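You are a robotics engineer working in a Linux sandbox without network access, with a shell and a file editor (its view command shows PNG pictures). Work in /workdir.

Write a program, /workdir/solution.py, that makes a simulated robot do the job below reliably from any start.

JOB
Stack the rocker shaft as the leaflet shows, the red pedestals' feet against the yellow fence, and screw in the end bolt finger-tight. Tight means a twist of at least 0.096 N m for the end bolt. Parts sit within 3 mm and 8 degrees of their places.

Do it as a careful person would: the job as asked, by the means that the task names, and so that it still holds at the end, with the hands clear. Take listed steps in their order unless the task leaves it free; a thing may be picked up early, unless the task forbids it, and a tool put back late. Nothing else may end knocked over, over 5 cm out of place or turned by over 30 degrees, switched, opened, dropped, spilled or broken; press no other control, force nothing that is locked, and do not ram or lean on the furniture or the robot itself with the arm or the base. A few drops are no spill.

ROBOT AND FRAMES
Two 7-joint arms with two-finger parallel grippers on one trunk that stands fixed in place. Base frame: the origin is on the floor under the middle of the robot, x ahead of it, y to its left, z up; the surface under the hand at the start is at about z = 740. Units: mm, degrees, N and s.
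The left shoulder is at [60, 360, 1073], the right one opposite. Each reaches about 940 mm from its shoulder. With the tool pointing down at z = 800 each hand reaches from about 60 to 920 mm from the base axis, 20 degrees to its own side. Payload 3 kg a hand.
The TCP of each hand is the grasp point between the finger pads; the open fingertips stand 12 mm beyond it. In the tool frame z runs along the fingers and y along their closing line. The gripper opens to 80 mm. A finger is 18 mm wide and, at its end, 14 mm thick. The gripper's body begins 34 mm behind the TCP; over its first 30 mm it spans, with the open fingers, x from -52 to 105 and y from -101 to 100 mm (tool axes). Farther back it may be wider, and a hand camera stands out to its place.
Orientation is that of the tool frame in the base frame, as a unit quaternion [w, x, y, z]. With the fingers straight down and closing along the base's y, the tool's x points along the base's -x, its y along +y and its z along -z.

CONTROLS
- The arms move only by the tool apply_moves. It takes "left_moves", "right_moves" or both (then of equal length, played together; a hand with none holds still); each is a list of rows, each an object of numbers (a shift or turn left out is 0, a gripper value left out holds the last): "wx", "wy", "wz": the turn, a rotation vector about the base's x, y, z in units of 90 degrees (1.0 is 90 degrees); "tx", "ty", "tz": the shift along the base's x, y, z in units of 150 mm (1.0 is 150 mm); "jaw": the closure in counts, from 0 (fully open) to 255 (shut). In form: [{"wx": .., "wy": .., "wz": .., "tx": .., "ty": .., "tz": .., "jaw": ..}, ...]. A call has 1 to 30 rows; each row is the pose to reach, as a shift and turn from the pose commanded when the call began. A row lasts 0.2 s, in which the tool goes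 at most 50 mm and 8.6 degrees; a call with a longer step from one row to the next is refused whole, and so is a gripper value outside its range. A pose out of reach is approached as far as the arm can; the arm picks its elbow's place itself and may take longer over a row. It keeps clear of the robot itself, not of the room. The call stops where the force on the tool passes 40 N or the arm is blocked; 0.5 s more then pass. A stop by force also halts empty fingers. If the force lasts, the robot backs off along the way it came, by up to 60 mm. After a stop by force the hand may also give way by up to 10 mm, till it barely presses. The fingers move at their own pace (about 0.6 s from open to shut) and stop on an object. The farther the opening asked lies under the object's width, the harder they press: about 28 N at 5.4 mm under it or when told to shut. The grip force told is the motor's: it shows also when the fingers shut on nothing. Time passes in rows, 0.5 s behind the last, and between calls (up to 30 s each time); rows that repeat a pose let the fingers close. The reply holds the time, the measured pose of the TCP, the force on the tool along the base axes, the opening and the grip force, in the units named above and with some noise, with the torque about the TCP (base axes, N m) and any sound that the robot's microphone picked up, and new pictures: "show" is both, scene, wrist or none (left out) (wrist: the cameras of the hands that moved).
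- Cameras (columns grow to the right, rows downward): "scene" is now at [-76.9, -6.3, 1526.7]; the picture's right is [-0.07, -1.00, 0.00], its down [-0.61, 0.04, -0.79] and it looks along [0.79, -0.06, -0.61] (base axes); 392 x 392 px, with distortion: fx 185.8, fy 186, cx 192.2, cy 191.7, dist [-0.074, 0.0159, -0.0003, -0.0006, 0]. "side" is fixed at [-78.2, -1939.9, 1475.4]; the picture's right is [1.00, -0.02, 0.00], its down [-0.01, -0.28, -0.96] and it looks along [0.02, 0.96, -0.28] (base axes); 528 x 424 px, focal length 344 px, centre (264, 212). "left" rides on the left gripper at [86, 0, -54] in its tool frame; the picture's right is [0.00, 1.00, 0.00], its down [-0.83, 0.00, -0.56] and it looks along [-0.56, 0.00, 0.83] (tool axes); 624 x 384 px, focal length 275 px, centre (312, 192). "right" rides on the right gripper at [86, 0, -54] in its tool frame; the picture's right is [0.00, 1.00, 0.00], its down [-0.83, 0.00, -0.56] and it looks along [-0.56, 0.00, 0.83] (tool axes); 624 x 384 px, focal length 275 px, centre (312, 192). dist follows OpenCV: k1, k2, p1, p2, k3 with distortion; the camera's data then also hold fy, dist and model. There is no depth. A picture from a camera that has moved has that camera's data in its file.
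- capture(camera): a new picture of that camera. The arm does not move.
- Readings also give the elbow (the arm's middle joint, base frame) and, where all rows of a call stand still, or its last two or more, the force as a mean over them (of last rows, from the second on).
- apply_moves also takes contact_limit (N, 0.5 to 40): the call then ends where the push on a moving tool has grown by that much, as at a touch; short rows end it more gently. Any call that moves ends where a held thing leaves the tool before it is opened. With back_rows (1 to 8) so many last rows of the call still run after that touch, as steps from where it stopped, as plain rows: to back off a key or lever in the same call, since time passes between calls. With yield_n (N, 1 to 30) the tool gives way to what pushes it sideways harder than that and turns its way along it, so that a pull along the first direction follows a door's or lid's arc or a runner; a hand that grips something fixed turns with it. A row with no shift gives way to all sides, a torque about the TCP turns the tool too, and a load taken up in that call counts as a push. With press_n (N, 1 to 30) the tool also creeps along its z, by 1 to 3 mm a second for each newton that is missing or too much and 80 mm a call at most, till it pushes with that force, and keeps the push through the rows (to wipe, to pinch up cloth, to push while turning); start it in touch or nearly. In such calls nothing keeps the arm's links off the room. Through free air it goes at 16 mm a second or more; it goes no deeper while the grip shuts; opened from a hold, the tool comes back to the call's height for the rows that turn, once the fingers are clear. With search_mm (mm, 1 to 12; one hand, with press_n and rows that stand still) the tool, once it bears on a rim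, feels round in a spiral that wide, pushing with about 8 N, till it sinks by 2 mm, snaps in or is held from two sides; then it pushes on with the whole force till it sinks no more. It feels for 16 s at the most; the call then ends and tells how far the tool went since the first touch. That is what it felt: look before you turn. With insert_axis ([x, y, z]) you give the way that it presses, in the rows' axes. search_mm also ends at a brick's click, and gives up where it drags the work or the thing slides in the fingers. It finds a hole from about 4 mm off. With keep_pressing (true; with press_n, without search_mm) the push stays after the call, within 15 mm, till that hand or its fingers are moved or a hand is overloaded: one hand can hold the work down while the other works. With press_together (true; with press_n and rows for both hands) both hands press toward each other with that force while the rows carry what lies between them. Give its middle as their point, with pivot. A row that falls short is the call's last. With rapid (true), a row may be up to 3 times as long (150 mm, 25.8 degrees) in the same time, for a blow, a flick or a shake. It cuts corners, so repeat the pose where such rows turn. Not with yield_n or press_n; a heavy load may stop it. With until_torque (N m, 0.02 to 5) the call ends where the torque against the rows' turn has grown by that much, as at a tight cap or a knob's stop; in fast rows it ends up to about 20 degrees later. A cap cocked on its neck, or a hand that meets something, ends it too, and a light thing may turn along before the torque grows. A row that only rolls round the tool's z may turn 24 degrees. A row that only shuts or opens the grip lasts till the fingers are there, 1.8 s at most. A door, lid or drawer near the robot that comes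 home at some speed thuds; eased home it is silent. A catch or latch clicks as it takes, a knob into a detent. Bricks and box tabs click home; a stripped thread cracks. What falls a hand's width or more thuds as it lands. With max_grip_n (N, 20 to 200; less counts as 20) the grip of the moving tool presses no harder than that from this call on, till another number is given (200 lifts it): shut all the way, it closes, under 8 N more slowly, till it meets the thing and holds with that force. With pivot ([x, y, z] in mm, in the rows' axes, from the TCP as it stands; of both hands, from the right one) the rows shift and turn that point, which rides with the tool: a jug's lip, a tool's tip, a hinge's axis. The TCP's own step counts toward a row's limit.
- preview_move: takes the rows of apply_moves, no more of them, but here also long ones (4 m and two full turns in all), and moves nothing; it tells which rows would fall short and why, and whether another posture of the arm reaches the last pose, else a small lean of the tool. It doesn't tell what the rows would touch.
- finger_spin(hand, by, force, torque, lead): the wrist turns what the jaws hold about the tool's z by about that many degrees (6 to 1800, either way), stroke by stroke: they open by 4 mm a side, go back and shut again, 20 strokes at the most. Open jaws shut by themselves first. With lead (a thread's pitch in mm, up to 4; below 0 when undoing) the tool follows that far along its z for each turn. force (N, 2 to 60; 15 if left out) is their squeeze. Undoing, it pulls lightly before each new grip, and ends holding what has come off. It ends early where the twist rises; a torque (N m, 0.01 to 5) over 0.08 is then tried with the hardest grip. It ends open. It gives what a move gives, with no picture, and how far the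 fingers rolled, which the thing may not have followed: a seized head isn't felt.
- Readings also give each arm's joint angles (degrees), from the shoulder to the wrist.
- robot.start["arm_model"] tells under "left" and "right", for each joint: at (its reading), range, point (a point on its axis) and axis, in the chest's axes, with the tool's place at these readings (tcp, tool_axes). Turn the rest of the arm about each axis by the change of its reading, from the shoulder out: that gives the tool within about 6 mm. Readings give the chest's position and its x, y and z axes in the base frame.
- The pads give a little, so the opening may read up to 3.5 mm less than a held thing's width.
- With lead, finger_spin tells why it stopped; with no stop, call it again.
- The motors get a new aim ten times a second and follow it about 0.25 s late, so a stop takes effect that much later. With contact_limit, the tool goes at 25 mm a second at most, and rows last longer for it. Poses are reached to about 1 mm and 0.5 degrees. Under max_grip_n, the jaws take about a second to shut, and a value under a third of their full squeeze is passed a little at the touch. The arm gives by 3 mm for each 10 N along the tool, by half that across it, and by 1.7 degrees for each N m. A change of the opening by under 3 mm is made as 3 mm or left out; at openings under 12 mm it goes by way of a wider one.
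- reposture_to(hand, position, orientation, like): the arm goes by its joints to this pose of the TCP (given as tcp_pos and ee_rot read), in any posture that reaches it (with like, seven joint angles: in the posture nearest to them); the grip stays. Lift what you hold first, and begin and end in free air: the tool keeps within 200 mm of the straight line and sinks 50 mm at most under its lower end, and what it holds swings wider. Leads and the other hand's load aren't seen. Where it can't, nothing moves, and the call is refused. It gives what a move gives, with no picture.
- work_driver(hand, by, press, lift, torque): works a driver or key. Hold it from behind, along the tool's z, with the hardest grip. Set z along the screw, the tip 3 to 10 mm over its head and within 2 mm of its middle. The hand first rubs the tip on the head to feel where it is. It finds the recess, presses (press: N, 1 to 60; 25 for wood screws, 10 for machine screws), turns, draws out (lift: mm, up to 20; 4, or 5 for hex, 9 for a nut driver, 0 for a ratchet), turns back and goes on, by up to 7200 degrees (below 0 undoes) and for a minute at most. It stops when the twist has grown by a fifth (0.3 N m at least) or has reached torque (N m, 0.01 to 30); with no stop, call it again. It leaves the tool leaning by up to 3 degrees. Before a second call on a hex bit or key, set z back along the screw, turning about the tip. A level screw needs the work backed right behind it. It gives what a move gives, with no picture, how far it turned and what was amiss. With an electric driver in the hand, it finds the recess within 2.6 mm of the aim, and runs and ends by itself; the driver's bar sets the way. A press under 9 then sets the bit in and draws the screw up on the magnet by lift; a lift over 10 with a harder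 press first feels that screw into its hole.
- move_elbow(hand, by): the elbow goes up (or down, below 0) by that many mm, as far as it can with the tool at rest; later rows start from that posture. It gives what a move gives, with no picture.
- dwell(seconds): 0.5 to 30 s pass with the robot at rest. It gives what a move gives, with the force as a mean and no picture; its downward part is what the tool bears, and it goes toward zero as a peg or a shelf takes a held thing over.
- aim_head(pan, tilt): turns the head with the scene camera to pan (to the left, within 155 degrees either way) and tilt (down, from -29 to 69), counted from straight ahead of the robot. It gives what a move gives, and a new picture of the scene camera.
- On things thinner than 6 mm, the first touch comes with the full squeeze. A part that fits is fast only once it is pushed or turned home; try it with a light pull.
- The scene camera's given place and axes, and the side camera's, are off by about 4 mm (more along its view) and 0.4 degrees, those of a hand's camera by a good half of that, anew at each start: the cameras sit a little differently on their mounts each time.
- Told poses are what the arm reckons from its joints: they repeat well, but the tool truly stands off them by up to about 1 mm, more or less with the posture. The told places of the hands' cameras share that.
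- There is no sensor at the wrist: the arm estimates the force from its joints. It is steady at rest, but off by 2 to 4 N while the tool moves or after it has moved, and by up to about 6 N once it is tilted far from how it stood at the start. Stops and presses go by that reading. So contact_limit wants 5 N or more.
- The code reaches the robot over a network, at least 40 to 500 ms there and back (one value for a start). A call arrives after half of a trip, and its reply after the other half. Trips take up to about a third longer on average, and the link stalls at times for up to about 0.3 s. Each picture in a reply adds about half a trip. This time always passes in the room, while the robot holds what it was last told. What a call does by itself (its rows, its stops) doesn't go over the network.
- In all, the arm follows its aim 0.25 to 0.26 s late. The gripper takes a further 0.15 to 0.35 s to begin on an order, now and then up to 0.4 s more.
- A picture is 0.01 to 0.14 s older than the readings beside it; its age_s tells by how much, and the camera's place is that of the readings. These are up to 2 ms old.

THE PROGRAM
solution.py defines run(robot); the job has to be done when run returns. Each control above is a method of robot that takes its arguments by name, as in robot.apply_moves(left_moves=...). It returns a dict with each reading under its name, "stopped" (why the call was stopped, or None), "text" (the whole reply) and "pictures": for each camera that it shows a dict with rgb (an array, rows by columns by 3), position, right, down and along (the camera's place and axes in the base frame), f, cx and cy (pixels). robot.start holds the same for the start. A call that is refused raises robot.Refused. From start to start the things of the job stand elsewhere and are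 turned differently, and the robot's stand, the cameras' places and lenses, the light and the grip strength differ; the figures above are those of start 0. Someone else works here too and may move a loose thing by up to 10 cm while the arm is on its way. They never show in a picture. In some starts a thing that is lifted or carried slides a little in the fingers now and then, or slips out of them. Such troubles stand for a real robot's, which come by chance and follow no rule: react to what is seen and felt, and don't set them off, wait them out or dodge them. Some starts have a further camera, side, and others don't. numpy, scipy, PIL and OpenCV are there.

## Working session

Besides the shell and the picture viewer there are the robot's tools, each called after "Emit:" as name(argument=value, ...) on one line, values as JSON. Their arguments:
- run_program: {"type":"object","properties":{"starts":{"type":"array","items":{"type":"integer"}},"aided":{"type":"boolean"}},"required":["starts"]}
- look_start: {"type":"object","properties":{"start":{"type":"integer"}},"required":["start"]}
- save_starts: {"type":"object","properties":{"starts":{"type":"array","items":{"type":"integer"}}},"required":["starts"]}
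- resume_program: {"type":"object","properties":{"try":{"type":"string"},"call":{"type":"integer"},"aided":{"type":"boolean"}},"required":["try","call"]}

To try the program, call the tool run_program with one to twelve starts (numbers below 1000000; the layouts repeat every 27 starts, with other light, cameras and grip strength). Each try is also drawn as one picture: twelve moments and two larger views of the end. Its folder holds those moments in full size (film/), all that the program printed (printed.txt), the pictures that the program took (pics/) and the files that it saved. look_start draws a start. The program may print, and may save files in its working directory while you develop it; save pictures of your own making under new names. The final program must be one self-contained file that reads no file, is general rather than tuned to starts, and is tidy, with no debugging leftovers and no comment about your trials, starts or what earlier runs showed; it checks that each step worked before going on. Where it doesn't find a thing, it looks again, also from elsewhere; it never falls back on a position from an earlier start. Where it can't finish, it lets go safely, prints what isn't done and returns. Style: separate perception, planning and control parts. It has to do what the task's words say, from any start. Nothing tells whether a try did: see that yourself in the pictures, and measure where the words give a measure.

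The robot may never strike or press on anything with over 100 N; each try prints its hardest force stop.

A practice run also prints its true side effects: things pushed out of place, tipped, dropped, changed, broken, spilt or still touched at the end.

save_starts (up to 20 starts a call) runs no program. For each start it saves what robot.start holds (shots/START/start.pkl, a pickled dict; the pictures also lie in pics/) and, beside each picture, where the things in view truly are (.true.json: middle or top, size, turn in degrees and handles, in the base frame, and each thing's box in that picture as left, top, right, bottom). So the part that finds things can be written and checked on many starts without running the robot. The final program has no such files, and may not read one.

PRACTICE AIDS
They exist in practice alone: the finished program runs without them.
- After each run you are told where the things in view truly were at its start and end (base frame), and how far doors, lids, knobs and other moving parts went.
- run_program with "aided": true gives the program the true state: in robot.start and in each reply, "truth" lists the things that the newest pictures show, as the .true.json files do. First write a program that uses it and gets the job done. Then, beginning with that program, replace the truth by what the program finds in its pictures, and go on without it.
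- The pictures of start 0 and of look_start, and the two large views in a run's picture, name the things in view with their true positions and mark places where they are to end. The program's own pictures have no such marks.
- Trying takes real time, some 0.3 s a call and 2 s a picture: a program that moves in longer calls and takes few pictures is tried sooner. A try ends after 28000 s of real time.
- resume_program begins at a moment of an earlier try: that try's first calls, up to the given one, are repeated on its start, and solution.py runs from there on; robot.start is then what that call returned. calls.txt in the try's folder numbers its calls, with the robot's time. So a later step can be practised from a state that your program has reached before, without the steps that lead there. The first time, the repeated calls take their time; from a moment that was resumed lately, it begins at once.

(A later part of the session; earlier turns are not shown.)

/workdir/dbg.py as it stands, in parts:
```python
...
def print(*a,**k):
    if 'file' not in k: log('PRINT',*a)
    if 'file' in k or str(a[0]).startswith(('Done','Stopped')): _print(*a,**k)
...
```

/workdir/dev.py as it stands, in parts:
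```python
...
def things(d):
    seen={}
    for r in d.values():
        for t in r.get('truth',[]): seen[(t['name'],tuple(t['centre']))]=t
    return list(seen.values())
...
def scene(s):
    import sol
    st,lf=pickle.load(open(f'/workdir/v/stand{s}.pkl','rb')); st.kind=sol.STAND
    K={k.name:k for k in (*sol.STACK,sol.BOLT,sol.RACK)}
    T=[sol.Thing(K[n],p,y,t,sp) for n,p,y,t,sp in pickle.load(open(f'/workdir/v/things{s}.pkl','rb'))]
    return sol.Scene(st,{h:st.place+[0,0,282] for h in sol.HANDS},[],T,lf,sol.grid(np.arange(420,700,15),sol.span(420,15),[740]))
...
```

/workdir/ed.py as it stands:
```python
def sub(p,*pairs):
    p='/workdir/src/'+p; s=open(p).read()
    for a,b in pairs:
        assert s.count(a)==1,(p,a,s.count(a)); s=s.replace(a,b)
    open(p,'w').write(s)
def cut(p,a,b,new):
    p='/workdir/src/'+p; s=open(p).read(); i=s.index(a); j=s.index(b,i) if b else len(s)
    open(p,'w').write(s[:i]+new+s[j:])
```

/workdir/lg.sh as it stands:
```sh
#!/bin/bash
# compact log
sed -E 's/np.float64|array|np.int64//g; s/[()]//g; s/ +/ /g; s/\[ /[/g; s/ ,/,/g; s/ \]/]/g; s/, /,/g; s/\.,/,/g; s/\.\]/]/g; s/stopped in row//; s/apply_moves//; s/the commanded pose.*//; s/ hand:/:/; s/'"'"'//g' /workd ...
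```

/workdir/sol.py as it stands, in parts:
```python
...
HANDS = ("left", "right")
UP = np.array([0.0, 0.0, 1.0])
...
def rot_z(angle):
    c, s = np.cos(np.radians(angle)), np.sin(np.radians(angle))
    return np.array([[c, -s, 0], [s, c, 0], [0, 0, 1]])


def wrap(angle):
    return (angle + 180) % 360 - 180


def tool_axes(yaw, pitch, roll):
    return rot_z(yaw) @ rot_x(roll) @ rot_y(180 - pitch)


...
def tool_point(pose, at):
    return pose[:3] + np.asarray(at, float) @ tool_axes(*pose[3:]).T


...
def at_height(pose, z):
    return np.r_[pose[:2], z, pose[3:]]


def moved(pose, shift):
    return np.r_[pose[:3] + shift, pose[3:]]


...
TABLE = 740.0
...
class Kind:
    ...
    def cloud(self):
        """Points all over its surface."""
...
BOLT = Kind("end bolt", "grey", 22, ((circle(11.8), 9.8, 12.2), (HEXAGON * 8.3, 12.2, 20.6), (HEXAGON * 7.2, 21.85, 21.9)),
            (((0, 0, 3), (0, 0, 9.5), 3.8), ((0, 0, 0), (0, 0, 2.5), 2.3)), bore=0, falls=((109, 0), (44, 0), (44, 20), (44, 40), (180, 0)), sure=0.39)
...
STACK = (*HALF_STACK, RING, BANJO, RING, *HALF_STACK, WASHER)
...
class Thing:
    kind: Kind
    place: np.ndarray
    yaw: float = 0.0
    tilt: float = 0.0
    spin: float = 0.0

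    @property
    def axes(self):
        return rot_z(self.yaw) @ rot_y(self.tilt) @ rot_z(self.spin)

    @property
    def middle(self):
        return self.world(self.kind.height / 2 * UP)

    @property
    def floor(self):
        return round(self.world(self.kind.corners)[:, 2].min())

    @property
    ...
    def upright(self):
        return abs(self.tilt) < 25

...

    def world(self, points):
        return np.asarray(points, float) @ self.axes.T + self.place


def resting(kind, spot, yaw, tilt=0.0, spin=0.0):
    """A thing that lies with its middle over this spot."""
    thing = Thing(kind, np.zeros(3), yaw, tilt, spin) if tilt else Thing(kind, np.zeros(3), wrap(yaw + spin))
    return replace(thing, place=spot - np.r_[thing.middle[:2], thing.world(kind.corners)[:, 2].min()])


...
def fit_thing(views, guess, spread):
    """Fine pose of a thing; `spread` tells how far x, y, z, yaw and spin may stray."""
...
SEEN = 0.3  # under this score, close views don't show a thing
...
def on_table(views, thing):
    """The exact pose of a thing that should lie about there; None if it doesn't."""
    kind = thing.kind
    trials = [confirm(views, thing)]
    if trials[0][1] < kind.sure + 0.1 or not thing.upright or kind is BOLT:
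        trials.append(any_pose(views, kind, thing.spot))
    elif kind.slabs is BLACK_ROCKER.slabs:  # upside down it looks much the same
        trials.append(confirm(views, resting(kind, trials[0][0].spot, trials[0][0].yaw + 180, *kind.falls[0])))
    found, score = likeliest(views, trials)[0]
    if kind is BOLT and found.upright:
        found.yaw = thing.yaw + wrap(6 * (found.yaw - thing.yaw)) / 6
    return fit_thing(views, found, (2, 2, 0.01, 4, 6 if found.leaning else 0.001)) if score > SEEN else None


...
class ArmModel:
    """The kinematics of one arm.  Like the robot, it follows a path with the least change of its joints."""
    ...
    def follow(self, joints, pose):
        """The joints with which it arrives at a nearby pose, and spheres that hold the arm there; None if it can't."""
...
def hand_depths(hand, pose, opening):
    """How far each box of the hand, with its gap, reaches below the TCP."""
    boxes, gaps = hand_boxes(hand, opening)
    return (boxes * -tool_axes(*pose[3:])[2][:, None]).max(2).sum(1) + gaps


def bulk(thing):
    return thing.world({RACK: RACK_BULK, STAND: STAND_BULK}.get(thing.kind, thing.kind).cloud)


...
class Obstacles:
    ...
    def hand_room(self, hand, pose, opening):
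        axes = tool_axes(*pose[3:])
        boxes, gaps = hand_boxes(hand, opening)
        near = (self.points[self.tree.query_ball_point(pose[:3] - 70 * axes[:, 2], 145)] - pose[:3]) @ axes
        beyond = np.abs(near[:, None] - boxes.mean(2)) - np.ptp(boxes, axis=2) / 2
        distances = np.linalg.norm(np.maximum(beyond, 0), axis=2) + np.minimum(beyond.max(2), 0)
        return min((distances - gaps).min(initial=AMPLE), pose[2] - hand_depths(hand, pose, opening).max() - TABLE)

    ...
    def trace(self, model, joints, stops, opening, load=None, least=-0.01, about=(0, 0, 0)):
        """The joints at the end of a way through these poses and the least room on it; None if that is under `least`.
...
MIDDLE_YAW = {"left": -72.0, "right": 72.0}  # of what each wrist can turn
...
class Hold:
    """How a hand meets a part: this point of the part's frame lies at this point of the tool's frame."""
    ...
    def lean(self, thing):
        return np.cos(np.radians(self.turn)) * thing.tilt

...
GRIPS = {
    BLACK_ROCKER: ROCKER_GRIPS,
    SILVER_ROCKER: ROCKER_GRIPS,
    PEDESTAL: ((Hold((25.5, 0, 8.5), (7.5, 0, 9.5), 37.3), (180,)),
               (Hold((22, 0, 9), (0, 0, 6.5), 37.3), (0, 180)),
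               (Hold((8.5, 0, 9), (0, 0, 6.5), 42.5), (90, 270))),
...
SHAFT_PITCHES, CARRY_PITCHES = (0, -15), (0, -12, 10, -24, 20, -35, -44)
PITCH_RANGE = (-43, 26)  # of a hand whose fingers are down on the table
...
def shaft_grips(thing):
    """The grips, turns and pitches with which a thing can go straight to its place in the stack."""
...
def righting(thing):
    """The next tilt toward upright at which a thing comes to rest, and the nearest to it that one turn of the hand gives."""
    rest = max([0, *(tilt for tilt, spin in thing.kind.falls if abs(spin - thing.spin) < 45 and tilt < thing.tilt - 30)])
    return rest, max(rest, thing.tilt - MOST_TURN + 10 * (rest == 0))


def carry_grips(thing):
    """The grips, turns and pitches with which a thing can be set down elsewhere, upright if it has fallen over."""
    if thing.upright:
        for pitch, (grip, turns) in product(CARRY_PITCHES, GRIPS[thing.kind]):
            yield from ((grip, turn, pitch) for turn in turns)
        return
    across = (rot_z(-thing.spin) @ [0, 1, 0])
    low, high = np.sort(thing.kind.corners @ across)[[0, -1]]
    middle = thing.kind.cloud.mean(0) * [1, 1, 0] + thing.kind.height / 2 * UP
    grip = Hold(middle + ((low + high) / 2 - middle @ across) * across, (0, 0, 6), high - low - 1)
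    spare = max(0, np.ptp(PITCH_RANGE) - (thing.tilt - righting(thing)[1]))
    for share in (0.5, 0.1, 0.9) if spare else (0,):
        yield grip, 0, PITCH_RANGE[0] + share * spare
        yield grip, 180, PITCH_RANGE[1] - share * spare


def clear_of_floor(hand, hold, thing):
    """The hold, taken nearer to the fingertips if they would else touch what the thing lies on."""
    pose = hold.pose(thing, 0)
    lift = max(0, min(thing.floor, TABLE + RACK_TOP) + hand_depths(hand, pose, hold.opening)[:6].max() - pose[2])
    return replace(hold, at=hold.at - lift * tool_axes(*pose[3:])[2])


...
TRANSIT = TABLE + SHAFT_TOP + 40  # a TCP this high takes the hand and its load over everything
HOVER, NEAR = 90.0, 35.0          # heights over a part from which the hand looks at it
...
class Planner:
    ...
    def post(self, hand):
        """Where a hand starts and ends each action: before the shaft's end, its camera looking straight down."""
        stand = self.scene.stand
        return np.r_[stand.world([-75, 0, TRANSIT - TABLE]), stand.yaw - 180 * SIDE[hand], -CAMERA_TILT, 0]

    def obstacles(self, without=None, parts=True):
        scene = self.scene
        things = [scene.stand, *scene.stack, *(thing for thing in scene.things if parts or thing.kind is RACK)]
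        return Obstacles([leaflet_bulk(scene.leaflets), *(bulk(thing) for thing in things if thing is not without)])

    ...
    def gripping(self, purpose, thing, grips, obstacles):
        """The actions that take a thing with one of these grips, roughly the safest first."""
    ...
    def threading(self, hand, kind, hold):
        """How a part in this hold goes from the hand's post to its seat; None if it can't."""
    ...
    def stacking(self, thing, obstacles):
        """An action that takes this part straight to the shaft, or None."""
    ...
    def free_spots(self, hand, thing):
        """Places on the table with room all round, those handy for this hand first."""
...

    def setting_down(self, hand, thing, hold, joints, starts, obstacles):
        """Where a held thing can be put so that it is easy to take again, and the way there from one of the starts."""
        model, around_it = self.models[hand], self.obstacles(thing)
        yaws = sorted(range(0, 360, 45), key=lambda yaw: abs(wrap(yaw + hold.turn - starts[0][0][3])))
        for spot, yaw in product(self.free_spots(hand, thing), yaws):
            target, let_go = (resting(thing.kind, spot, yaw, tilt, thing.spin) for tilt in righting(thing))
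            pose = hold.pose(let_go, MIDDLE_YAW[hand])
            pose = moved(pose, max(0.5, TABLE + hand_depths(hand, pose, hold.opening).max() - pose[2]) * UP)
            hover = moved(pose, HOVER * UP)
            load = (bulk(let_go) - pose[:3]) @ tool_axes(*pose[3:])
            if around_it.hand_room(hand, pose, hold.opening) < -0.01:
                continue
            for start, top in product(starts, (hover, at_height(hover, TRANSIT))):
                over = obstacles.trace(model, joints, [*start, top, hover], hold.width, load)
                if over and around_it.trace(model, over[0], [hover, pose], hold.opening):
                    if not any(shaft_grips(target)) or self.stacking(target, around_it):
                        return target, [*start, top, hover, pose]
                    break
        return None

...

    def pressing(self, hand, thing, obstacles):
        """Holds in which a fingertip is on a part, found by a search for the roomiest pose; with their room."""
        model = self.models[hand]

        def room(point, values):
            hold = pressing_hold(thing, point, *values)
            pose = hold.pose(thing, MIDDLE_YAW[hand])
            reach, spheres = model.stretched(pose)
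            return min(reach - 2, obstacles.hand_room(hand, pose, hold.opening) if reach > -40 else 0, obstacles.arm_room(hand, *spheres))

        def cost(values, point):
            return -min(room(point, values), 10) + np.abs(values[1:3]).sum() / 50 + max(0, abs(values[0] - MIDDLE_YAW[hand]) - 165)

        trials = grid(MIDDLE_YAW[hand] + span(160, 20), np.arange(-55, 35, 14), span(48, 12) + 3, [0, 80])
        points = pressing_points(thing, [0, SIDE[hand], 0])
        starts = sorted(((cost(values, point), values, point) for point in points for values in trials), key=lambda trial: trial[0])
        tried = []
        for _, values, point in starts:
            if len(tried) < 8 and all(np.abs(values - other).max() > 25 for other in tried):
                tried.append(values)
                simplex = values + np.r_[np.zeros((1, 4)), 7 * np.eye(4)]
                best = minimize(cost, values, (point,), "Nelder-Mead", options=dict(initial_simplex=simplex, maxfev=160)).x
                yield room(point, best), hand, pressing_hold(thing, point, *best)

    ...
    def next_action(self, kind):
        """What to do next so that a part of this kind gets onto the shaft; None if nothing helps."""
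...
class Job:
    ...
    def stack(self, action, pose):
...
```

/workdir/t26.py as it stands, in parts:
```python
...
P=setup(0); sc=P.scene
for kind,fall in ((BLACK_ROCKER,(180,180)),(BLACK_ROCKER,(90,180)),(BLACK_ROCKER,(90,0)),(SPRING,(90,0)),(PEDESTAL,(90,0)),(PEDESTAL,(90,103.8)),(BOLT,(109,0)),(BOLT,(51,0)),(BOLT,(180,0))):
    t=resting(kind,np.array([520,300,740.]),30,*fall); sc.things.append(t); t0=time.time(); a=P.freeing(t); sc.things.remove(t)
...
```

```bash
cd /workdir; for s in 4 6 9 15; do echo == $s; ./lg.sh 029_start$s | cut -c1-190 | sed 's/right: the force on the tool.*//; s/left: the force on the tool.*//'; done
```

```text
== 4
[15 52] SURVEY#1 True 20 [660.1 99.6 740] 0.2 {left: [659.8,99.6,1021.2],right: [660.4,99.6,1021.6]} [end bolt,[461,-137,740],0.0]
[15 52] ACTION 0 end bolt stack,left,end bolt,[461,-137,766,-135,0,0],room 30,open 32,None 0s
[22 94] table#2 end bolt 1 s0.34 [452.9,-121.4,755.2],-69,109 moved [-8.1 15.6 15.2] err None
[22 94] PRINT the end bolt needs another approach
[24 100] ACTION 0 end bolt carry,right,end bolt,[457.5,-133.2,757.1,111.2,22.4,0],room 30,open 37,[480,-172.4,741.6],44 1s
[31 116] table#3 end bolt 1 s0.49 [453.6,-121,755.2],-70,109 moved [0.7 0.4 0] err None
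[32 121] table#4 end bolt 2 s0.45 [453.6,-121.1,755.2],-70,109 moved [0. -0.1 -0] err None
[42 143] table#5 end bolt 1 s0.52 [478,-168.9,741.2],-117,44 moved [-2. 3.4 -0.4] err None
[47 153] ACTION 0 end bolt carry,right,end bolt,[474.4,-176,755.1,62.9,3.5,0],room 30,open 37,[480,-180,740],0.0 4s
[49 164] table#6 end bolt 1 s0.65 [478.9,-168.6,741.2],-120,44 moved [0.8 0.3 0] err None
[50 168] table#7 end bolt 2 s0.68 [478.6,-168.9,741.2],-119,44 moved [-0.2 -0.4 0] err None
[60 190] table#8 end bolt 1 s0.50 [480.8,-178.9,740],-108,0.0 moved [0.8 1.1 0] err None
[62 197] ACTION 0 end bolt stack,left,end bolt,[480.8,-178.9,766,-138.4,0,0],room 30,open 32,None 0s
[69 212] table#9 end bolt 1 s0.54 [480.5,-178.4,740],-106,0.0 moved [-0.3 0.5 0] err None
[70 214] table#10 end bolt 2 s0.56 [480,-178.6,740],-109,0.0 moved [-0.4 -0.2 0] err [0,-0.6,0],116.0,0
[74 223] stop  None [479.5 -178.4 801.3] [-2. -1.1 -0.9] 0.0  4 left: the held thing left the tool; 
[74 223] PRINT it slipped out of the fingers
[87 258] SURVEY#11 True 20 [660.1 99.6 740] 0.2 {left: [659.8,99.6,1021.2],right: [660.4,99.6,1021.6]} [end bolt,[477.6,-180.5,741.2],44]
[87 258] ACTION 0 end bolt carry,right,end bolt,[485.1,-183.4,755.1,159,3.5,0],room 30,open 37,[480,-180,740],0.0 0s
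[93 287] table#12 end bolt 1 s0.54 [478.6,-181.9,741.2],-20,44 moved [0.9 -1.4 0] err None
[94 291] table#13 end bolt 2 s0.60 [479,-182.2,741.2],-19,44 moved [0.4 -0.3 -0] err None
[104 314] table#14 end bolt 1 s0.53 [479.9,-179.9,740],40,0.0 moved [-0.1 0.1 0] err None
[108 340] ACTION 0 end bolt stack,right,end bolt,[479.9,-179.9,766,130.3,0,0],room 30,open 32,None 0s
[110 345] table#15 end bolt 1 s0.52 [479.1,-180.2,740],38,0.0 moved [-0.7 -0.3 0] err None
[111 348] table#16 end bolt 2 s0.53 [479.1,-180,740],36,0.0 moved [-0. 0.2 0] err None
[116 360] hand#17 s0.25 end bolt [0.3,0.1,-0.2],-0.5,-2.0 w 16.2 true tilt None
[120 369] stop  6 [656.3 99.2 1049.5] [-0.1 -1.2 1.9] 16.2  9 
[123 374] stop  6 [660.2 99.8 1047.1] [-0.1 -1.8 3.4] 16.2  11 
[126 380] stop  6 [660.2 99.9 1046.8] [-0.9 -1.4 0.5] 16.2  6 
[128 450] spin None [659.2 100.6 1042.6 -31.2 2.3 -0.9] [0.2 -0.1 0.1] strokes: 7
[129 509] spin None [660.1 99.9 1038.9 -60.8 2.6 -0.4] [0.1 -0.1 0] strokes: 6
[130 530] stop finger_spin None [660.1 99.4 1039] [0. -1.6 0.7] 26.6 the twist at the wrist rose to the torque asked for
[130 530] spin the twist at the wrist rose to the torque asked for [660.1 99.4 1039. 88.6 -2.3 -0.9] [0.2 -0.1 -0] stopped: the twist at the wrist rose to the torque asked for
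[131 542] stop finger_spin None [660.2 99.6 1038.9] [0. -1.6 0.5] 26.6 the twist at the wrist rose to the torque asked for
[131 542] spin the twist at the wrist rose to the torque asked for [660.2 99.6 1038.9 87.7 -2.2 -0.9] [0.2 -0.1 -0] stopped: the twist at the wrist rose to the torque asked for
[140 558] PRINT Done: the shaft is stacked and its end bolt is tight.
[140 558] cpu 97.377505 rss 353
== 6
[15 50] SURVEY#1 True 20 [709.4 -100.9 740] 0.3 {left: [709.3,-100.8,1021.5],right: [709.5,-101,1021.2]} [end bolt,[546,-469.9,741.5],44]
[15 50] ACTION 0 end bolt carry,right,end bolt,[548.5,-460.4,755.6,75,-20.5,0],room 30,open 37,[450,-165,740],0.0 1s
[21 90] table#2 end bolt 1 s0.65 [549.1,-460.6,762],-71,180 moved [3.1 9.2 20.5] err None
[21 90] PRINT the end bolt needs another approach
[26 100] ACTION 0 end bolt carry,right,end bolt,[550,-463,756.4,109.1,26,0],room 30,open 37,[450,-154.6,755.2],109 0s
[31 109] table#3 end bolt 1 s0.48 [549.8,-460.1,762],-85,180 moved [0.7 0.5 0] err None
[32 114] table#4 end bolt 2 s0.40 [550.1,-460.9,762],-41,180 moved [0.3 -0.8 -0] err None
[32 114] PRINT the end bolt needs another approach
[37 126] ACTION 0 end bolt carry,right,end bolt,[552,-462.5,756.4,139,26,0],room 30,open 37,[442.6,-157.6,755.2],109 0s
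[42 134] table#5 end bolt 1 s0.49 [549.8,-460.4,762],154,180 moved [-0.3 0.5 0] err None
[42 134] PRINT the end bolt needs another approach
[47 145] ACTION 0 end bolt drag,right,end bolt,[568.1,-468.4,773,-88.5,0,0],room 30,open 7,[469.8,-610.4,762],180 9s
[53 169] table#6 end bolt 1 s0.64 [549.6,-460.5,762],162,180 moved [-0.2 -0.1 0] err None
[54 172] table#7 end bolt 2 s0.62 [549.8,-460.5,762],169,180 moved [0.1 -0. 0] err None
[56 179] stop  5 [569.7 -463.4 773.9] [-0.2 -0.9 3.1] 7.3  17 
[60 190] table#8 end bolt 1 s0.00 None moved None err None
[60 190] PRINT the end bolt isnt where it was
[77 236] SURVEY#9 True 20 [709.4 -100.9 740] 0.3 {left: [709.3,-100.8,1021.5],right: [709.5,-101,1021.2]} [end bolt,[545,-476.1,741.5],44]
[77 236] ACTION 0 end bolt carry,right,end bolt,[545.5,-466.4,755.6,87,-20.5,0],room 30,open 37,[450,-165,740],0.0 0s
[84 278] table#10 end bolt 1 s0.64 [546.1,-466.5,762],-3,180 moved [1.1 9.6 20.5] err None
[84 278] PRINT the end bolt needs another approach
[89 287] ACTION 0 end bolt carry,right,end bolt,[548.7,-466.7,756.4,177.5,26,0],room 30,open 37,[442.6,-157.6,755.2],109 1s
[94 296] table#11 end bolt 1 s0.48 [546.6,-465.8,762],-147,180 moved [0.5 0.7 -0] err None
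[94 296] PRINT the end bolt needs another approach
[99 306] ACTION 0 end bolt carry,right,end bolt,[544.5,-467.2,756.4,33.2,26,0],room 30,open 37,[457.4,-157.6,755.2],109 0s
[104 317] table#12 end bolt 1 s0.40 [546.7,-465.9,762],33,180 moved [0.1 -0.1 0] err None
[104 317] PRINT the end bolt needs another approach
[109 331] ACTION 0 end bolt drag,right,end bolt,[565,-473.9,773,-88.5,0,0],room 30,open 7,[466.7,-615.9,762],180 9s
[115 354] table#13 end bolt 1 s0.67 [546.2,-466.4,762],43,180 moved [-0.5 -0.6 0] err None
[116 356] table#14 end bolt 2 s0.60 [546.8,-466.2,762],163,180 moved [0.5 0.2 0] err None
[116 356] PRINT the end bolt needs another approach
[122 372] ACTION 0 end bolt carry,right,end bolt,[544.3,-465.5,756.4,-17.2,26,0],room 30,open 37,[460.4,-165,755.2],109 0s
[128 386] table#15 end bolt 1 s0.43 [547.3,-467,762],-147,180 moved [0.5 -0.8 -0] err None
[128 386] PRINT the end bolt needs another approach
[134 401] ACTION 0 end bolt carry,right,end bolt,[545.1,-468.4,756.4,32.8,26,0],room 30,open 37,[457.4,-157.6,755.2],109 0s
[139 412] table#16 end bolt 1 s0.46 [546.4,-465.9,762],98,180 moved [-0.9 1. -0] err None
[139 412] PRINT the end bolt needs another approach
[145 427] PRINT Done: the shaft is stacked and its end bolt is tight.
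[145 427] cpu 115.15421 rss 347
== 9
[15 51] SURVEY#1 True 20 [710.1 -100.3 740] -0.2 {left: [710.3,-100.4,1021.9],right: [710,-100.2,1022.9]} [end bolt,[552,-334,762],180]
[15 51] ACTION 0 end bolt carry,right,end bolt,[554.2,-335.3,756.4,148.5,26,0],room 30,open 37,[472.6,-97.6,755.2],109 0s
[21 90] table#2 end bolt 1 s0.38 [551.6,-333,762],25,180 moved [-0.4 1. -0] err None
[21 90] PRINT the end bolt needs another approach
[26 99] ACTION 0 end bolt carry,right,end bolt,[553.9,-331.9,756.4,205.1,26,0],room 30,open 37,[469.6,-105,755.2],109 1s
[31 108] table#3 end bolt 1 s0.37 [553.3,-334.6,762],33,180 moved [1.7 -1.6 0] err None
[31 108] PRINT the end bolt needs another approach
[36 117] ACTION 0 end bolt drag,right,end bolt,[504.3,-309.3,773,71.5,0,0],room 30,open 80,[473.3,-484.6,762],180 14s
[41 140] table#4 end bolt 1 s0.62 [553.3,-333.3,762],6,180 moved [-0.1 1.3 -0] err None
[42 143] table#5 end bolt 2 s0.55 [553,-333.2,762],7,180 moved [-0.2 0.1 0] err None
[44 150] stop  5 [520.7 -288.6 774.8] [-0.1 -2.3 -0.4] 80.0  16 
[48 161] table#6 end bolt 1 s0.35 [494.3,-461.5,741.6],175,44 moved [21.3 21.8 -20.4] err None
[53 172] ACTION 0 end bolt carry,right,end bolt,[486.3,-460.8,755.4,-4.7,3.5,0],room 30,open 37,[480,-105,740],0.0 3s
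[58 186] table#7 end bolt 1 s0.59 [486.6,-462,762],-107,180 moved [-7.7 -0.6 20.4] err None
[58 186] PRINT the end bolt needs another approach
[63 198] ACTION 0 end bolt carry,right,end bolt,[485.9,-464.4,756.4,73.4,26,0],room 30,open 37,[480,-94.6,755.2],109 0s
[68 208] table#8 end bolt 1 s0.50 [486.5,-461.3,762],-113,180 moved [-0.1 0.7 0] err None
[69 213] table#9 end bolt 2 s0.47 [486.6,-461.2,762],-112,180 moved [0.1 0.1 0] err None
[79 234] table#10 end bolt 1 s0.50 [481,-92.4,755.2],271,109 moved [1. 2.2 -0] err None
[84 244] ACTION 0 end bolt carry,right,end bolt,[481.2,-105.1,757.1,91.2,22.4,0],room 30,open 37,[480,-97.4,741.6],44 1s
[89 254] table#11 end bolt 1 s0.49 [481,-93.3,755.2],-90,109 moved [0. -0.9 0] err None
[90 259] table#12 end bolt 2 s0.50 [481,-93.3,755.2],-89,109 moved [-0. 0. 0] err None
[100 280] table#13 end bolt 1 s0.51 [480.6,-97.3,741.6],-85,44 moved [0.6 0. -0] err None
[105 290] ACTION 0 end bolt stack,right,end bolt,[482.2,-115.3,760.3,-84.7,-44,0],room 30,open 32,None 0s
[111 304] table#14 end bolt 1 s0.44 [480.2,-97.7,741.6],-83,44 moved [-0.3 -0.4 -0] err None
[112 308] table#15 end bolt 2 s0.46 [480.2,-97.6,741.2],-83,44 moved [-0.1 0.2 -0.4] err None
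[118 327] hand#16 s0.18 end bolt [0.1,-0,0.1],0.4,-0.3 w 18.0 true tilt None
[122 336] stop  6 [706.1 -100.1 1049.7] [-0.5 -1.9 0.6] 18.0  9 
[125 341] stop  6 [710.5 -100.4 1049.4] [-0.9 -2.7 0.7] 18.0  11 
[128 345] stop  6 [711.8 -100.2 1049.7] [-0.8 -2.2 1.2] 16.0  10 
[131 350] stop  6 [708.3 -100.2 1049.6] [0.2 -0.7 0.8] 16.0  9 
[134 354] stop  6 [710.2 -98.6 1047.7] [-3.9 -1.7 0.8] 16.0  9 
[137 360] stop  6 [711.4 -101.1 1047.2] [-1.5 -4. 0.9] 16.0  7 
[139 420] spin None [709.8 -100.4 1043.7 -80.7 0.9 0.7] [0.1 0. 0.1] strokes: 6
[140 480] spin None [710. -100.2 1040.6 -81.6 1. 0.3] [-0.1 0.1 0.1] strokes: 6
[141 513] stop finger_spin None [710.1 -99.9 1039.9] [0.1 -2.1 1] 26.4 the twist at the wrist rose to the torque asked for
[141 513] spin the twist at the wrist rose to the torque asked for [710.1 -99.9 1039.9 89.7 -0.6 -0.3] [0.1 0.1 0.1] stopped: the twist at the wrist rose to the torque asked for
[142 524] stop finger_spin None [710. -100.7 1040.1] [0.5 -0.5 -0.3] 26.4 the twist at the wrist rose to the torque asked for
[142 524] spin the twist at the wrist rose to the torque asked for [710. -100.7 1040.1 88.1 -0.6 -0.2] [-0.1 0.1 0.1] stopped: the twist at the wrist rose to the torque asked for
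[151 538] PRINT Done: the shaft is stacked and its end bolt is tight.
[151 538] cpu 81.764693 rss 337
== 15
[15 50] SURVEY#1 True 20 [709.9 0.4 740] -0.1 {left: [709.8,0.8,1021.3],right: [710,0.1,1021.4]} [end bolt,[506.1,-264,741.5],44]
[15 50] ACTION 0 end bolt carry,right,end bolt,[514.1,-263.1,755.4,186,3.5,0],room 30,open 37,[465,-135,740],0.0 1s
[21 87] table#2 end bolt 1 s0.46 [505.3,-267,755.2],21,109 moved [-0.8 -3.1 13.7] err None
[21 87] PRINT the end bolt needs another approach
[23 94] ACTION 0 end bolt drag,right,end bolt,[533.3,-271.3,774.3,-88.5,0,0],room 30,open 7,[425.3,-417,755.2],109 13s
[26 118] table#3 end bolt 1 s0.51 [505.7,-267.1,755.2],23,109 moved [0.4 -0. -0] err None
[27 120] table#4 end bolt 2 s0.49 [505.6,-266.7,755.2],21,109 moved [-0.1 0.4 0] err None
[29 128] stop  5 [534.9 -270.9 774.9] [1.1 -1.1 2.4] 7.2  18 
[33 139] table#5 end bolt 1 s0.00 None moved None err None
[33 139] PRINT the end bolt isnt where it was
[50 185] SURVEY#6 True 20 [709.9 0.4 740] -0.1 {left: [709.8,0.8,1021.3],right: [710,0.1,1021.4]} [end bolt,[524.5,-262.5,740],0.0]
[50 185] ACTION 0 end bolt stack,right,end bolt,[524.5,-262.5,766,123,0,0],room 30,open 32,None 0s
[57 228] table#7 end bolt 1 s0.42 [509.4,-277.3,755.2],20,109 moved [-15.1 -14.8 15.2] err None
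[57 228] PRINT the end bolt needs another approach
[59 234] ACTION 0 end bolt drag,right,end bolt,[530.3,-257.1,774.3,-8.5,0,0],room 30,open 7,[429.4,-427.3,755.2],109 10s
[61 252] table#8 end bolt 1 s0.45 [509.2,-277.5,755.2],20,109 moved [-0.2 -0.2 0] err None
[62 254] table#9 end bolt 2 s0.46 [509.3,-277.5,755.2],20,109 moved [0.1 -0.1 0] err None
[64 262] stop  5 [530. -257.4 775.2] [1.3 -1.5 2] 8.1  17 
[68 272] table#10 end bolt 1 s0.00 None moved None err None
[68 272] PRINT the end bolt isnt where it was
[81 310] SURVEY#11 True 20 [709.9 0.4 740] -0.1 {left: [709.8,0.8,1021.3],right: [710,0.1,1021.4]} [end bolt,[509.8,-321.6,741.2],44]
[81 310] ACTION 0 end bolt stack,right,end bolt,[499.6,-306.7,759.9,124.5,-44,0],room 30,open 32,None 0s
[88 355] table#12 end bolt 1 s0.49 [503.2,-303.7,755.2],-77,109 moved [-6.6 17.9 14] err None
[88 355] PRINT the end bolt needs another approach
[90 360] ACTION 0 end bolt carry,right,end bolt,[506.1,-316,757.1,103.3,22.4,0],room 30,open 37,[459.6,-129.6,741.6],44 0s
[92 366] table#13 end bolt 1 s0.46 [502.9,-303.5,755.2],-77,109 moved [-0.3 0.2 0] err None
[93 370] table#14 end bolt 2 s0.46 [502.9,-303.7,755.2],-77,109 moved [-0. -0.2 -0] err None
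[103 392] table#15 end bolt 1 s0.46 [466.7,-137.5,755.2],-42,109 moved [7.1 -7.9 13.6] err None
[108 400] ACTION 0 end bolt carry,right,end bolt,[477.2,-147,756.2,-42.3,-39.4,0],room 30,open 37,[457.4,-135,741.6],44 1s
[110 410] table#16 end bolt 1 s0.44 [466,-137.2,755.2],-42,109 moved [-0.7 0.3 0] err None
[111 415] table#17 end bolt 2 s0.45 [466.2,-137.3,755.2],-42,109 moved [0.1 -0.1 0] err None
[119 437] stop  5 [462.6 -134.3 755.1] [2.1 -1.7 0.5] 22.6  8 
[122 440] table#18 end bolt 1 s0.44 [458.8,-134.6,741.6],3,44 moved [1.5 0.4 -0] err None
[127 455] ACTION 0 end bolt stack,right,end bolt,[476.8,-133.7,760.3,2.9,-44,0],room 30,open 32,None 0s
[129 462] table#19 end bolt 1 s0.44 [457.8,-134.9,741.6],3,44 moved [-1. -0.3 0] err None
[130 466] table#20 end bolt 2 s0.46 [457.8,-134.9,741.6],3,44 moved [-0. 0. -0] err None
[136 482] hand#21 s0.25 end bolt [-0.2,0,-0.3],-1.0,-0.9 w 18.3 true tilt None
[140 491] stop  6 [705.6 -0.3 1048.9] [1.3 -1.1 0.7] 18.3  9 
[143 496] stop  6 [709.9 -0.3 1046.5] [2.4 0. 0.1] 18.3  11 
[146 502] stop  6 [709.8 0.3 1045.9] [2.2 -0.8 0.1] 18.3  7 
[148 571] spin None [709.8 0.3 1041.3 -31.1 1.1 -0.5] [0.1 0.2 -0.1] strokes: 7
[149 639] stop finger_spin None [710. 0.4 1037.8] [1.4 0.1 0.2] 29.9 the twist at the wrist rose to the torque asked for
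[149 639] spin the twist at the wrist rose to the torque asked for [710. 0.4 1037.8 -9.1 0.5 -1.3] [0.1 0.1 0] stopped: the twist at the wrist rose to the torque asked for
[150 651] stop finger_spin None [710. 0.3 1037.6] [1.2 -0.2 -0.2] 26.7 the twist at the wrist rose to the torque asked for
[150 651] spin the twist at the wrist rose to the torque asked for [710. 0.3 1037.6 -10. 0.4 -0.8] [0.1 0.1 -0] stopped: the twist at the wrist rose to the torque asked for
[159 668] PRINT Done: the shaft is stacked and its end bolt is tight.
[159 668] cpu 161.829532 rss 346
```

```bash
cd /workdir; export OMP_NUM_THREADS=1
python3 - <<'E'
from ed import *
sub('b_parts.py',("""    def world(self, points):""","""    @property
    def on_its_head(self):
        return self.kind is BOLT and self.tilt > 170

    def world(self, points):"""))
sub('e_look.py',("""    return fit_thing(views, found, (2, 2, 0.01, 4, 6 if found.leaning else 0.001)) if score > SEEN else None""",
"""    found = fit_thing(views, found, (2, 2, 0.01, 4, 6 if found.leaning else 0.001))
    if found.on_its_head:
        found.yaw = thing.yaw
    return found if score > SEEN else None"""))
cut('g_plan.py','def carry_grips(thing):','def clear_of_floor','''def carry_grips(thing, tilt):
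    """The grips, turns and pitches with which a thing can be let go of elsewhere at this tilt."""
    if thing.upright:
        for pitch, (grip, turns) in product(CARRY_PITCHES, GRIPS[thing.kind]):
            yield from ((grip, turn, pitch) for turn in turns)
        return
    across = (rot_z(-thing.spin) @ [0, 1, 0])
    low, high = np.sort(thing.kind.corners @ across)[[0, -1]]
    middle = thing.kind.cloud.mean(0) * [1, 1, 0] + thing.kind.height / 2 * UP
    grip = Hold(middle + ((low + high) / 2 - middle @ across) * across, (0, 0, 6), high - low - 1)
    spare = max(0, np.ptp(PITCH_RANGE) - (thing.tilt - tilt))
    for share in (0.5, 0.1, 0.9, 0.3, 0.7) if spare else (0,):
        yield grip, 0, PITCH_RANGE[0] + share * spare
        yield grip, 180, PITCH_RANGE[1] - share * spare


''')
cut('g_plan.py','    def setting_down(self','    def pressing(self','''    def handy(self, thing, obstacles):
        """Whether a part that lies so could be stacked at once, or else be turned toward upright."""
        if any(shaft_grips(thing)):
            return bool(self.stacking(thing, obstacles))
        return any(self.gripping("carry", thing, list(carry_grips(thing, righting(thing)[1])), obstacles))

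    def setting_down(self, hand, thing, hold, tilts, joints, starts, obstacles):
        """Where a held thing can be put so that it is easy to take again, and the way there from one of the starts.

        `tilts` tells how it is to come to rest, and how it is to be let go of."""
        model, around_it = self.models[hand], self.obstacles(thing)
        yaws = sorted(range(0, 360, 45), key=lambda yaw: abs(wrap(yaw + hold.turn - starts[0][0][3])))
        for spot, yaw in product(self.free_spots(hand, thing), yaws):
            target, let_go = (resting(thing.kind, spot, yaw, tilt, thing.spin) for tilt in tilts)
            pose = hold.pose(let_go, MIDDLE_YAW[hand])
            pose = moved(pose, max(0.5, TABLE + hand_depths(hand, pose, hold.opening).max() - pose[2]) * UP)
            hover = moved(pose, HOVER * UP)
            load = (bulk(let_go) - pose[:3]) @ tool_axes(*pose[3:])
            if around_it.hand_room(hand, pose, hold.opening) < -0.01:
                continue
            for start, top in product(starts, (hover, at_height(hover, TRANSIT))):
                over = obstacles.trace(model, joints, [*start, top, hover], hold.width, load)
                if over and around_it.trace(model, over[0], [hover, pose], hold.opening):
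                    if self.handy(target, around_it):
                        return target, [*start, top, hover, pose]
                    break
        return None

    def putting_aside(self, hand, thing, hold):
        """The same for a hand at its post."""
        tilts = righting(thing) if abs(hold.pitch - hold.lean(replace(thing, tilt=righting(thing)[1])) + 10) < 45 else (thing.tilt,) * 2
        return self.setting_down(hand, thing, hold, tilts, self.joints[hand], [[self.post(hand)]], self.obstacles())

    def carrying(self, thing, obstacles):
        """Actions that carry a part to a free place.  Those that turn a fallen one toward upright come first."""
        for tilts, turn in product(dict.fromkeys([righting(thing), (thing.tilt,) * 2]), (0, 90, 45, 90) if thing.on_its_head else (0,)):
            thing.yaw += turn  # on its head the bolt is round, so it can be tipped to any side
            for action in islice(self.gripping("carry", thing, list(carry_grips(thing, tilts[1])), obstacles), 6):
                joints = self.models[action.hand].follow(action.joints, action.way[-1])
                starts = [action.way[:-2:-1], action.way[:-3:-1], action.way[:0:-1]]
                found = joints and self.setting_down(action.hand, thing, action.hold, tilts, joints[0], starts, obstacles)
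                if found:
                    yield replace(action, target=found[0], onward=found[1])

''')
E
sed -i 's/(BOLT,(51,0))/(BOLT,(44,0))/' t26.py
cat > t20.py <<'E'
# offline dry run of the planner
from dev import *
from sol import *
import sol, time, sys
from multiprocessing import Pool
BOLTS={4:([457,-131],-70,109),15:([515,-263],21,109),6:([549,-460],0,180),9:([552,-334],0,180)}
def setup(s):
    sc=scene(s); st=start(s); m={h:ArmModel(st,h) for h in HANDS}; P=Planner(m,sc); ob=P.obstacles()
    for t in sc.things:
        if t.kind is BOLT and s in BOLTS: p,y,tl=BOLTS[s]; b=resting(BOLT,np.r_[p,740.],y,tl); t.place,t.yaw,t.tilt,t.spin=b.place,b.yaw,b.tilt,0
    return P
def one(s):
    t0=time.time(); P=setup(s); sc=P.scene; o=[]; n=0
    for kind in (*STACK,BOLT):
        while True:
            a=P.next_action(kind); n+=1
            if a is None or n>45: return f'{s} FAIL {kind.name} {[(t.place-sc.stand.place).round() for t in sc.things if t.kind is kind]} '+' '.join(o)+f' t={time.time()-t0:.0f}'
            sc.things.remove(a.thing); k=a.thing.kind.name.split()[-1][:2]
            if a.purpose=='stack':
                th=P.threading(a.hand,kind,a.hold); sc.stack.append(th.target)
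                fall=tool_point(th.release,a.hold.at)[2]-th.target.world(a.hold.point)[2]
                if V: o.append(f'{k}{a.hand[0]}{a.hold.pitch:.0f}{"s" if th.swing else ""}/{fall:.0f}')
                break
            if a.target.upright: a.target=resting(a.target.kind,a.target.spot*[1,1,0]+[0,0,740],a.target.yaw)
            sc.things.append(a.target)
            o.append(f'[{a.purpose[0]}{k}{a.hand[0]}'+(f' {(a.thing.place-sc.stand.place)[:2].round()} r{a.room:.0f}' if a.purpose=='drag' else f'{a.pose[4]:.0f}'+(f'>{a.target.tilt}' if a.thing.tilt else ''))+']')
    return f'{s} ok '+''.join(o)+f' t={time.time()-t0:.0f}'
V=0
if __name__=='__main__':
  with Pool(2) as p:
    for l in p.imap(one,list(map(int,sys.argv[1:])) or range(27)): print(l,flush=True)
E
./build.sh dbg.py; python3 t26.py | tail -9 | cut -c1-150; timeout 560 python3 t20.py
```

```text
black rocker (180, 180) (90, 103) ('carry', 'left', array([ 520.,  306.,  756., -150.,   26.,    0.]), array([ 486.,  163.,  761., -135.,  -51.,    0.
black rocker (90, 180) (0, 23) ('carry', 'left', array([ 520.,  306.,  762., -150.,   24.,    0.]), array([ 488.,  166.,  756., -135.,  -43.,    0.]),
black rocker (90, 0) (0, 23) ('carry', 'left', array([ 525.,  297.,  759., -150.,   24.,    0.]), array([ 496.,  159.,  756., -135.,  -43.,    0.]), a
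blue spring (90, 0) (0, 23) ('carry', 'left', array([ 522.,  301.,  756., -150.,   24.,    0.]), array([ 492.,  162.,  757., -135.,  -43.,    0.]), ar
red pedestal (90, 0) (0, 23) ('carry', 'left', array([ 522.,  301.,  766., -150.,   24.,    0.]), array([ 499.,  169.,  761., -135.,  -43.,    0.]), a
red pedestal (90, 103.8) (0, 23) ('carry', 'left', array([ 517.,  310.,  761., -150.,   24.,    0.]), array([ 483.,  168.,  759., -135.,  -43.,    0.]
end bolt (109, 0) (44, 44) ('carry', 'left', array([ 522.,  301.,  757., -150.,   22.,    0.]), array([ 492.,  162.,  756., -135.,  -43.,    0.]), arr
end bolt (44, 0) (0, 0) ('carry', 'left', array([ 520.,  300.,  755., -150.,    4.,    0.]), array([ 492.,  162.,  756., -135.,  -40.,    0.]), array(
end bolt (180, 0) (109, 109) ('carry', 'left', array([ 522.,  301.,  756., -150.,   26.,    0.]), array([ 492.,  162.,  756., -135.,  -45.,    0.]), a
0 ok [crol-12][dpel [77. -3.] r11][crol0][cper-24][crol0] t=61
1 FAIL silver rocker [array([113.,  14.,  -3.])]  t=70
2 ok [cper0][dper [ 98. -67.] r25][crol0][crol10][drol [105.  51.] r19][crol0] t=135
3 ok [cper0][dror [107. -39.] r13][crol0][crol0][crol-12] t=84
4 ok [crol0][drol [179.  43.] r9][crol-35][cspl20][cper-12][cbor22>44] t=62
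5 ok [dper [99.  4.] r11][crol0][cper0] t=39
6 ok [cper0][cspr0][dper [ 91. -30.] r17][cper0][dbar [149. -97.] r22][crol0][cbor26>109][cbor22>44] t=136
7 ok [crol0][drol [112.  46.] r9][dbar [-76.   7.] r24][cper20][cror0] t=147
8 ok [drol [120.   7.] r26][crol0][cper0][crol0] t=55
9 ok [cper0][dror [ 89. -28.] r18][cper0][cbor26>109][cbor-39>44] t=55
```

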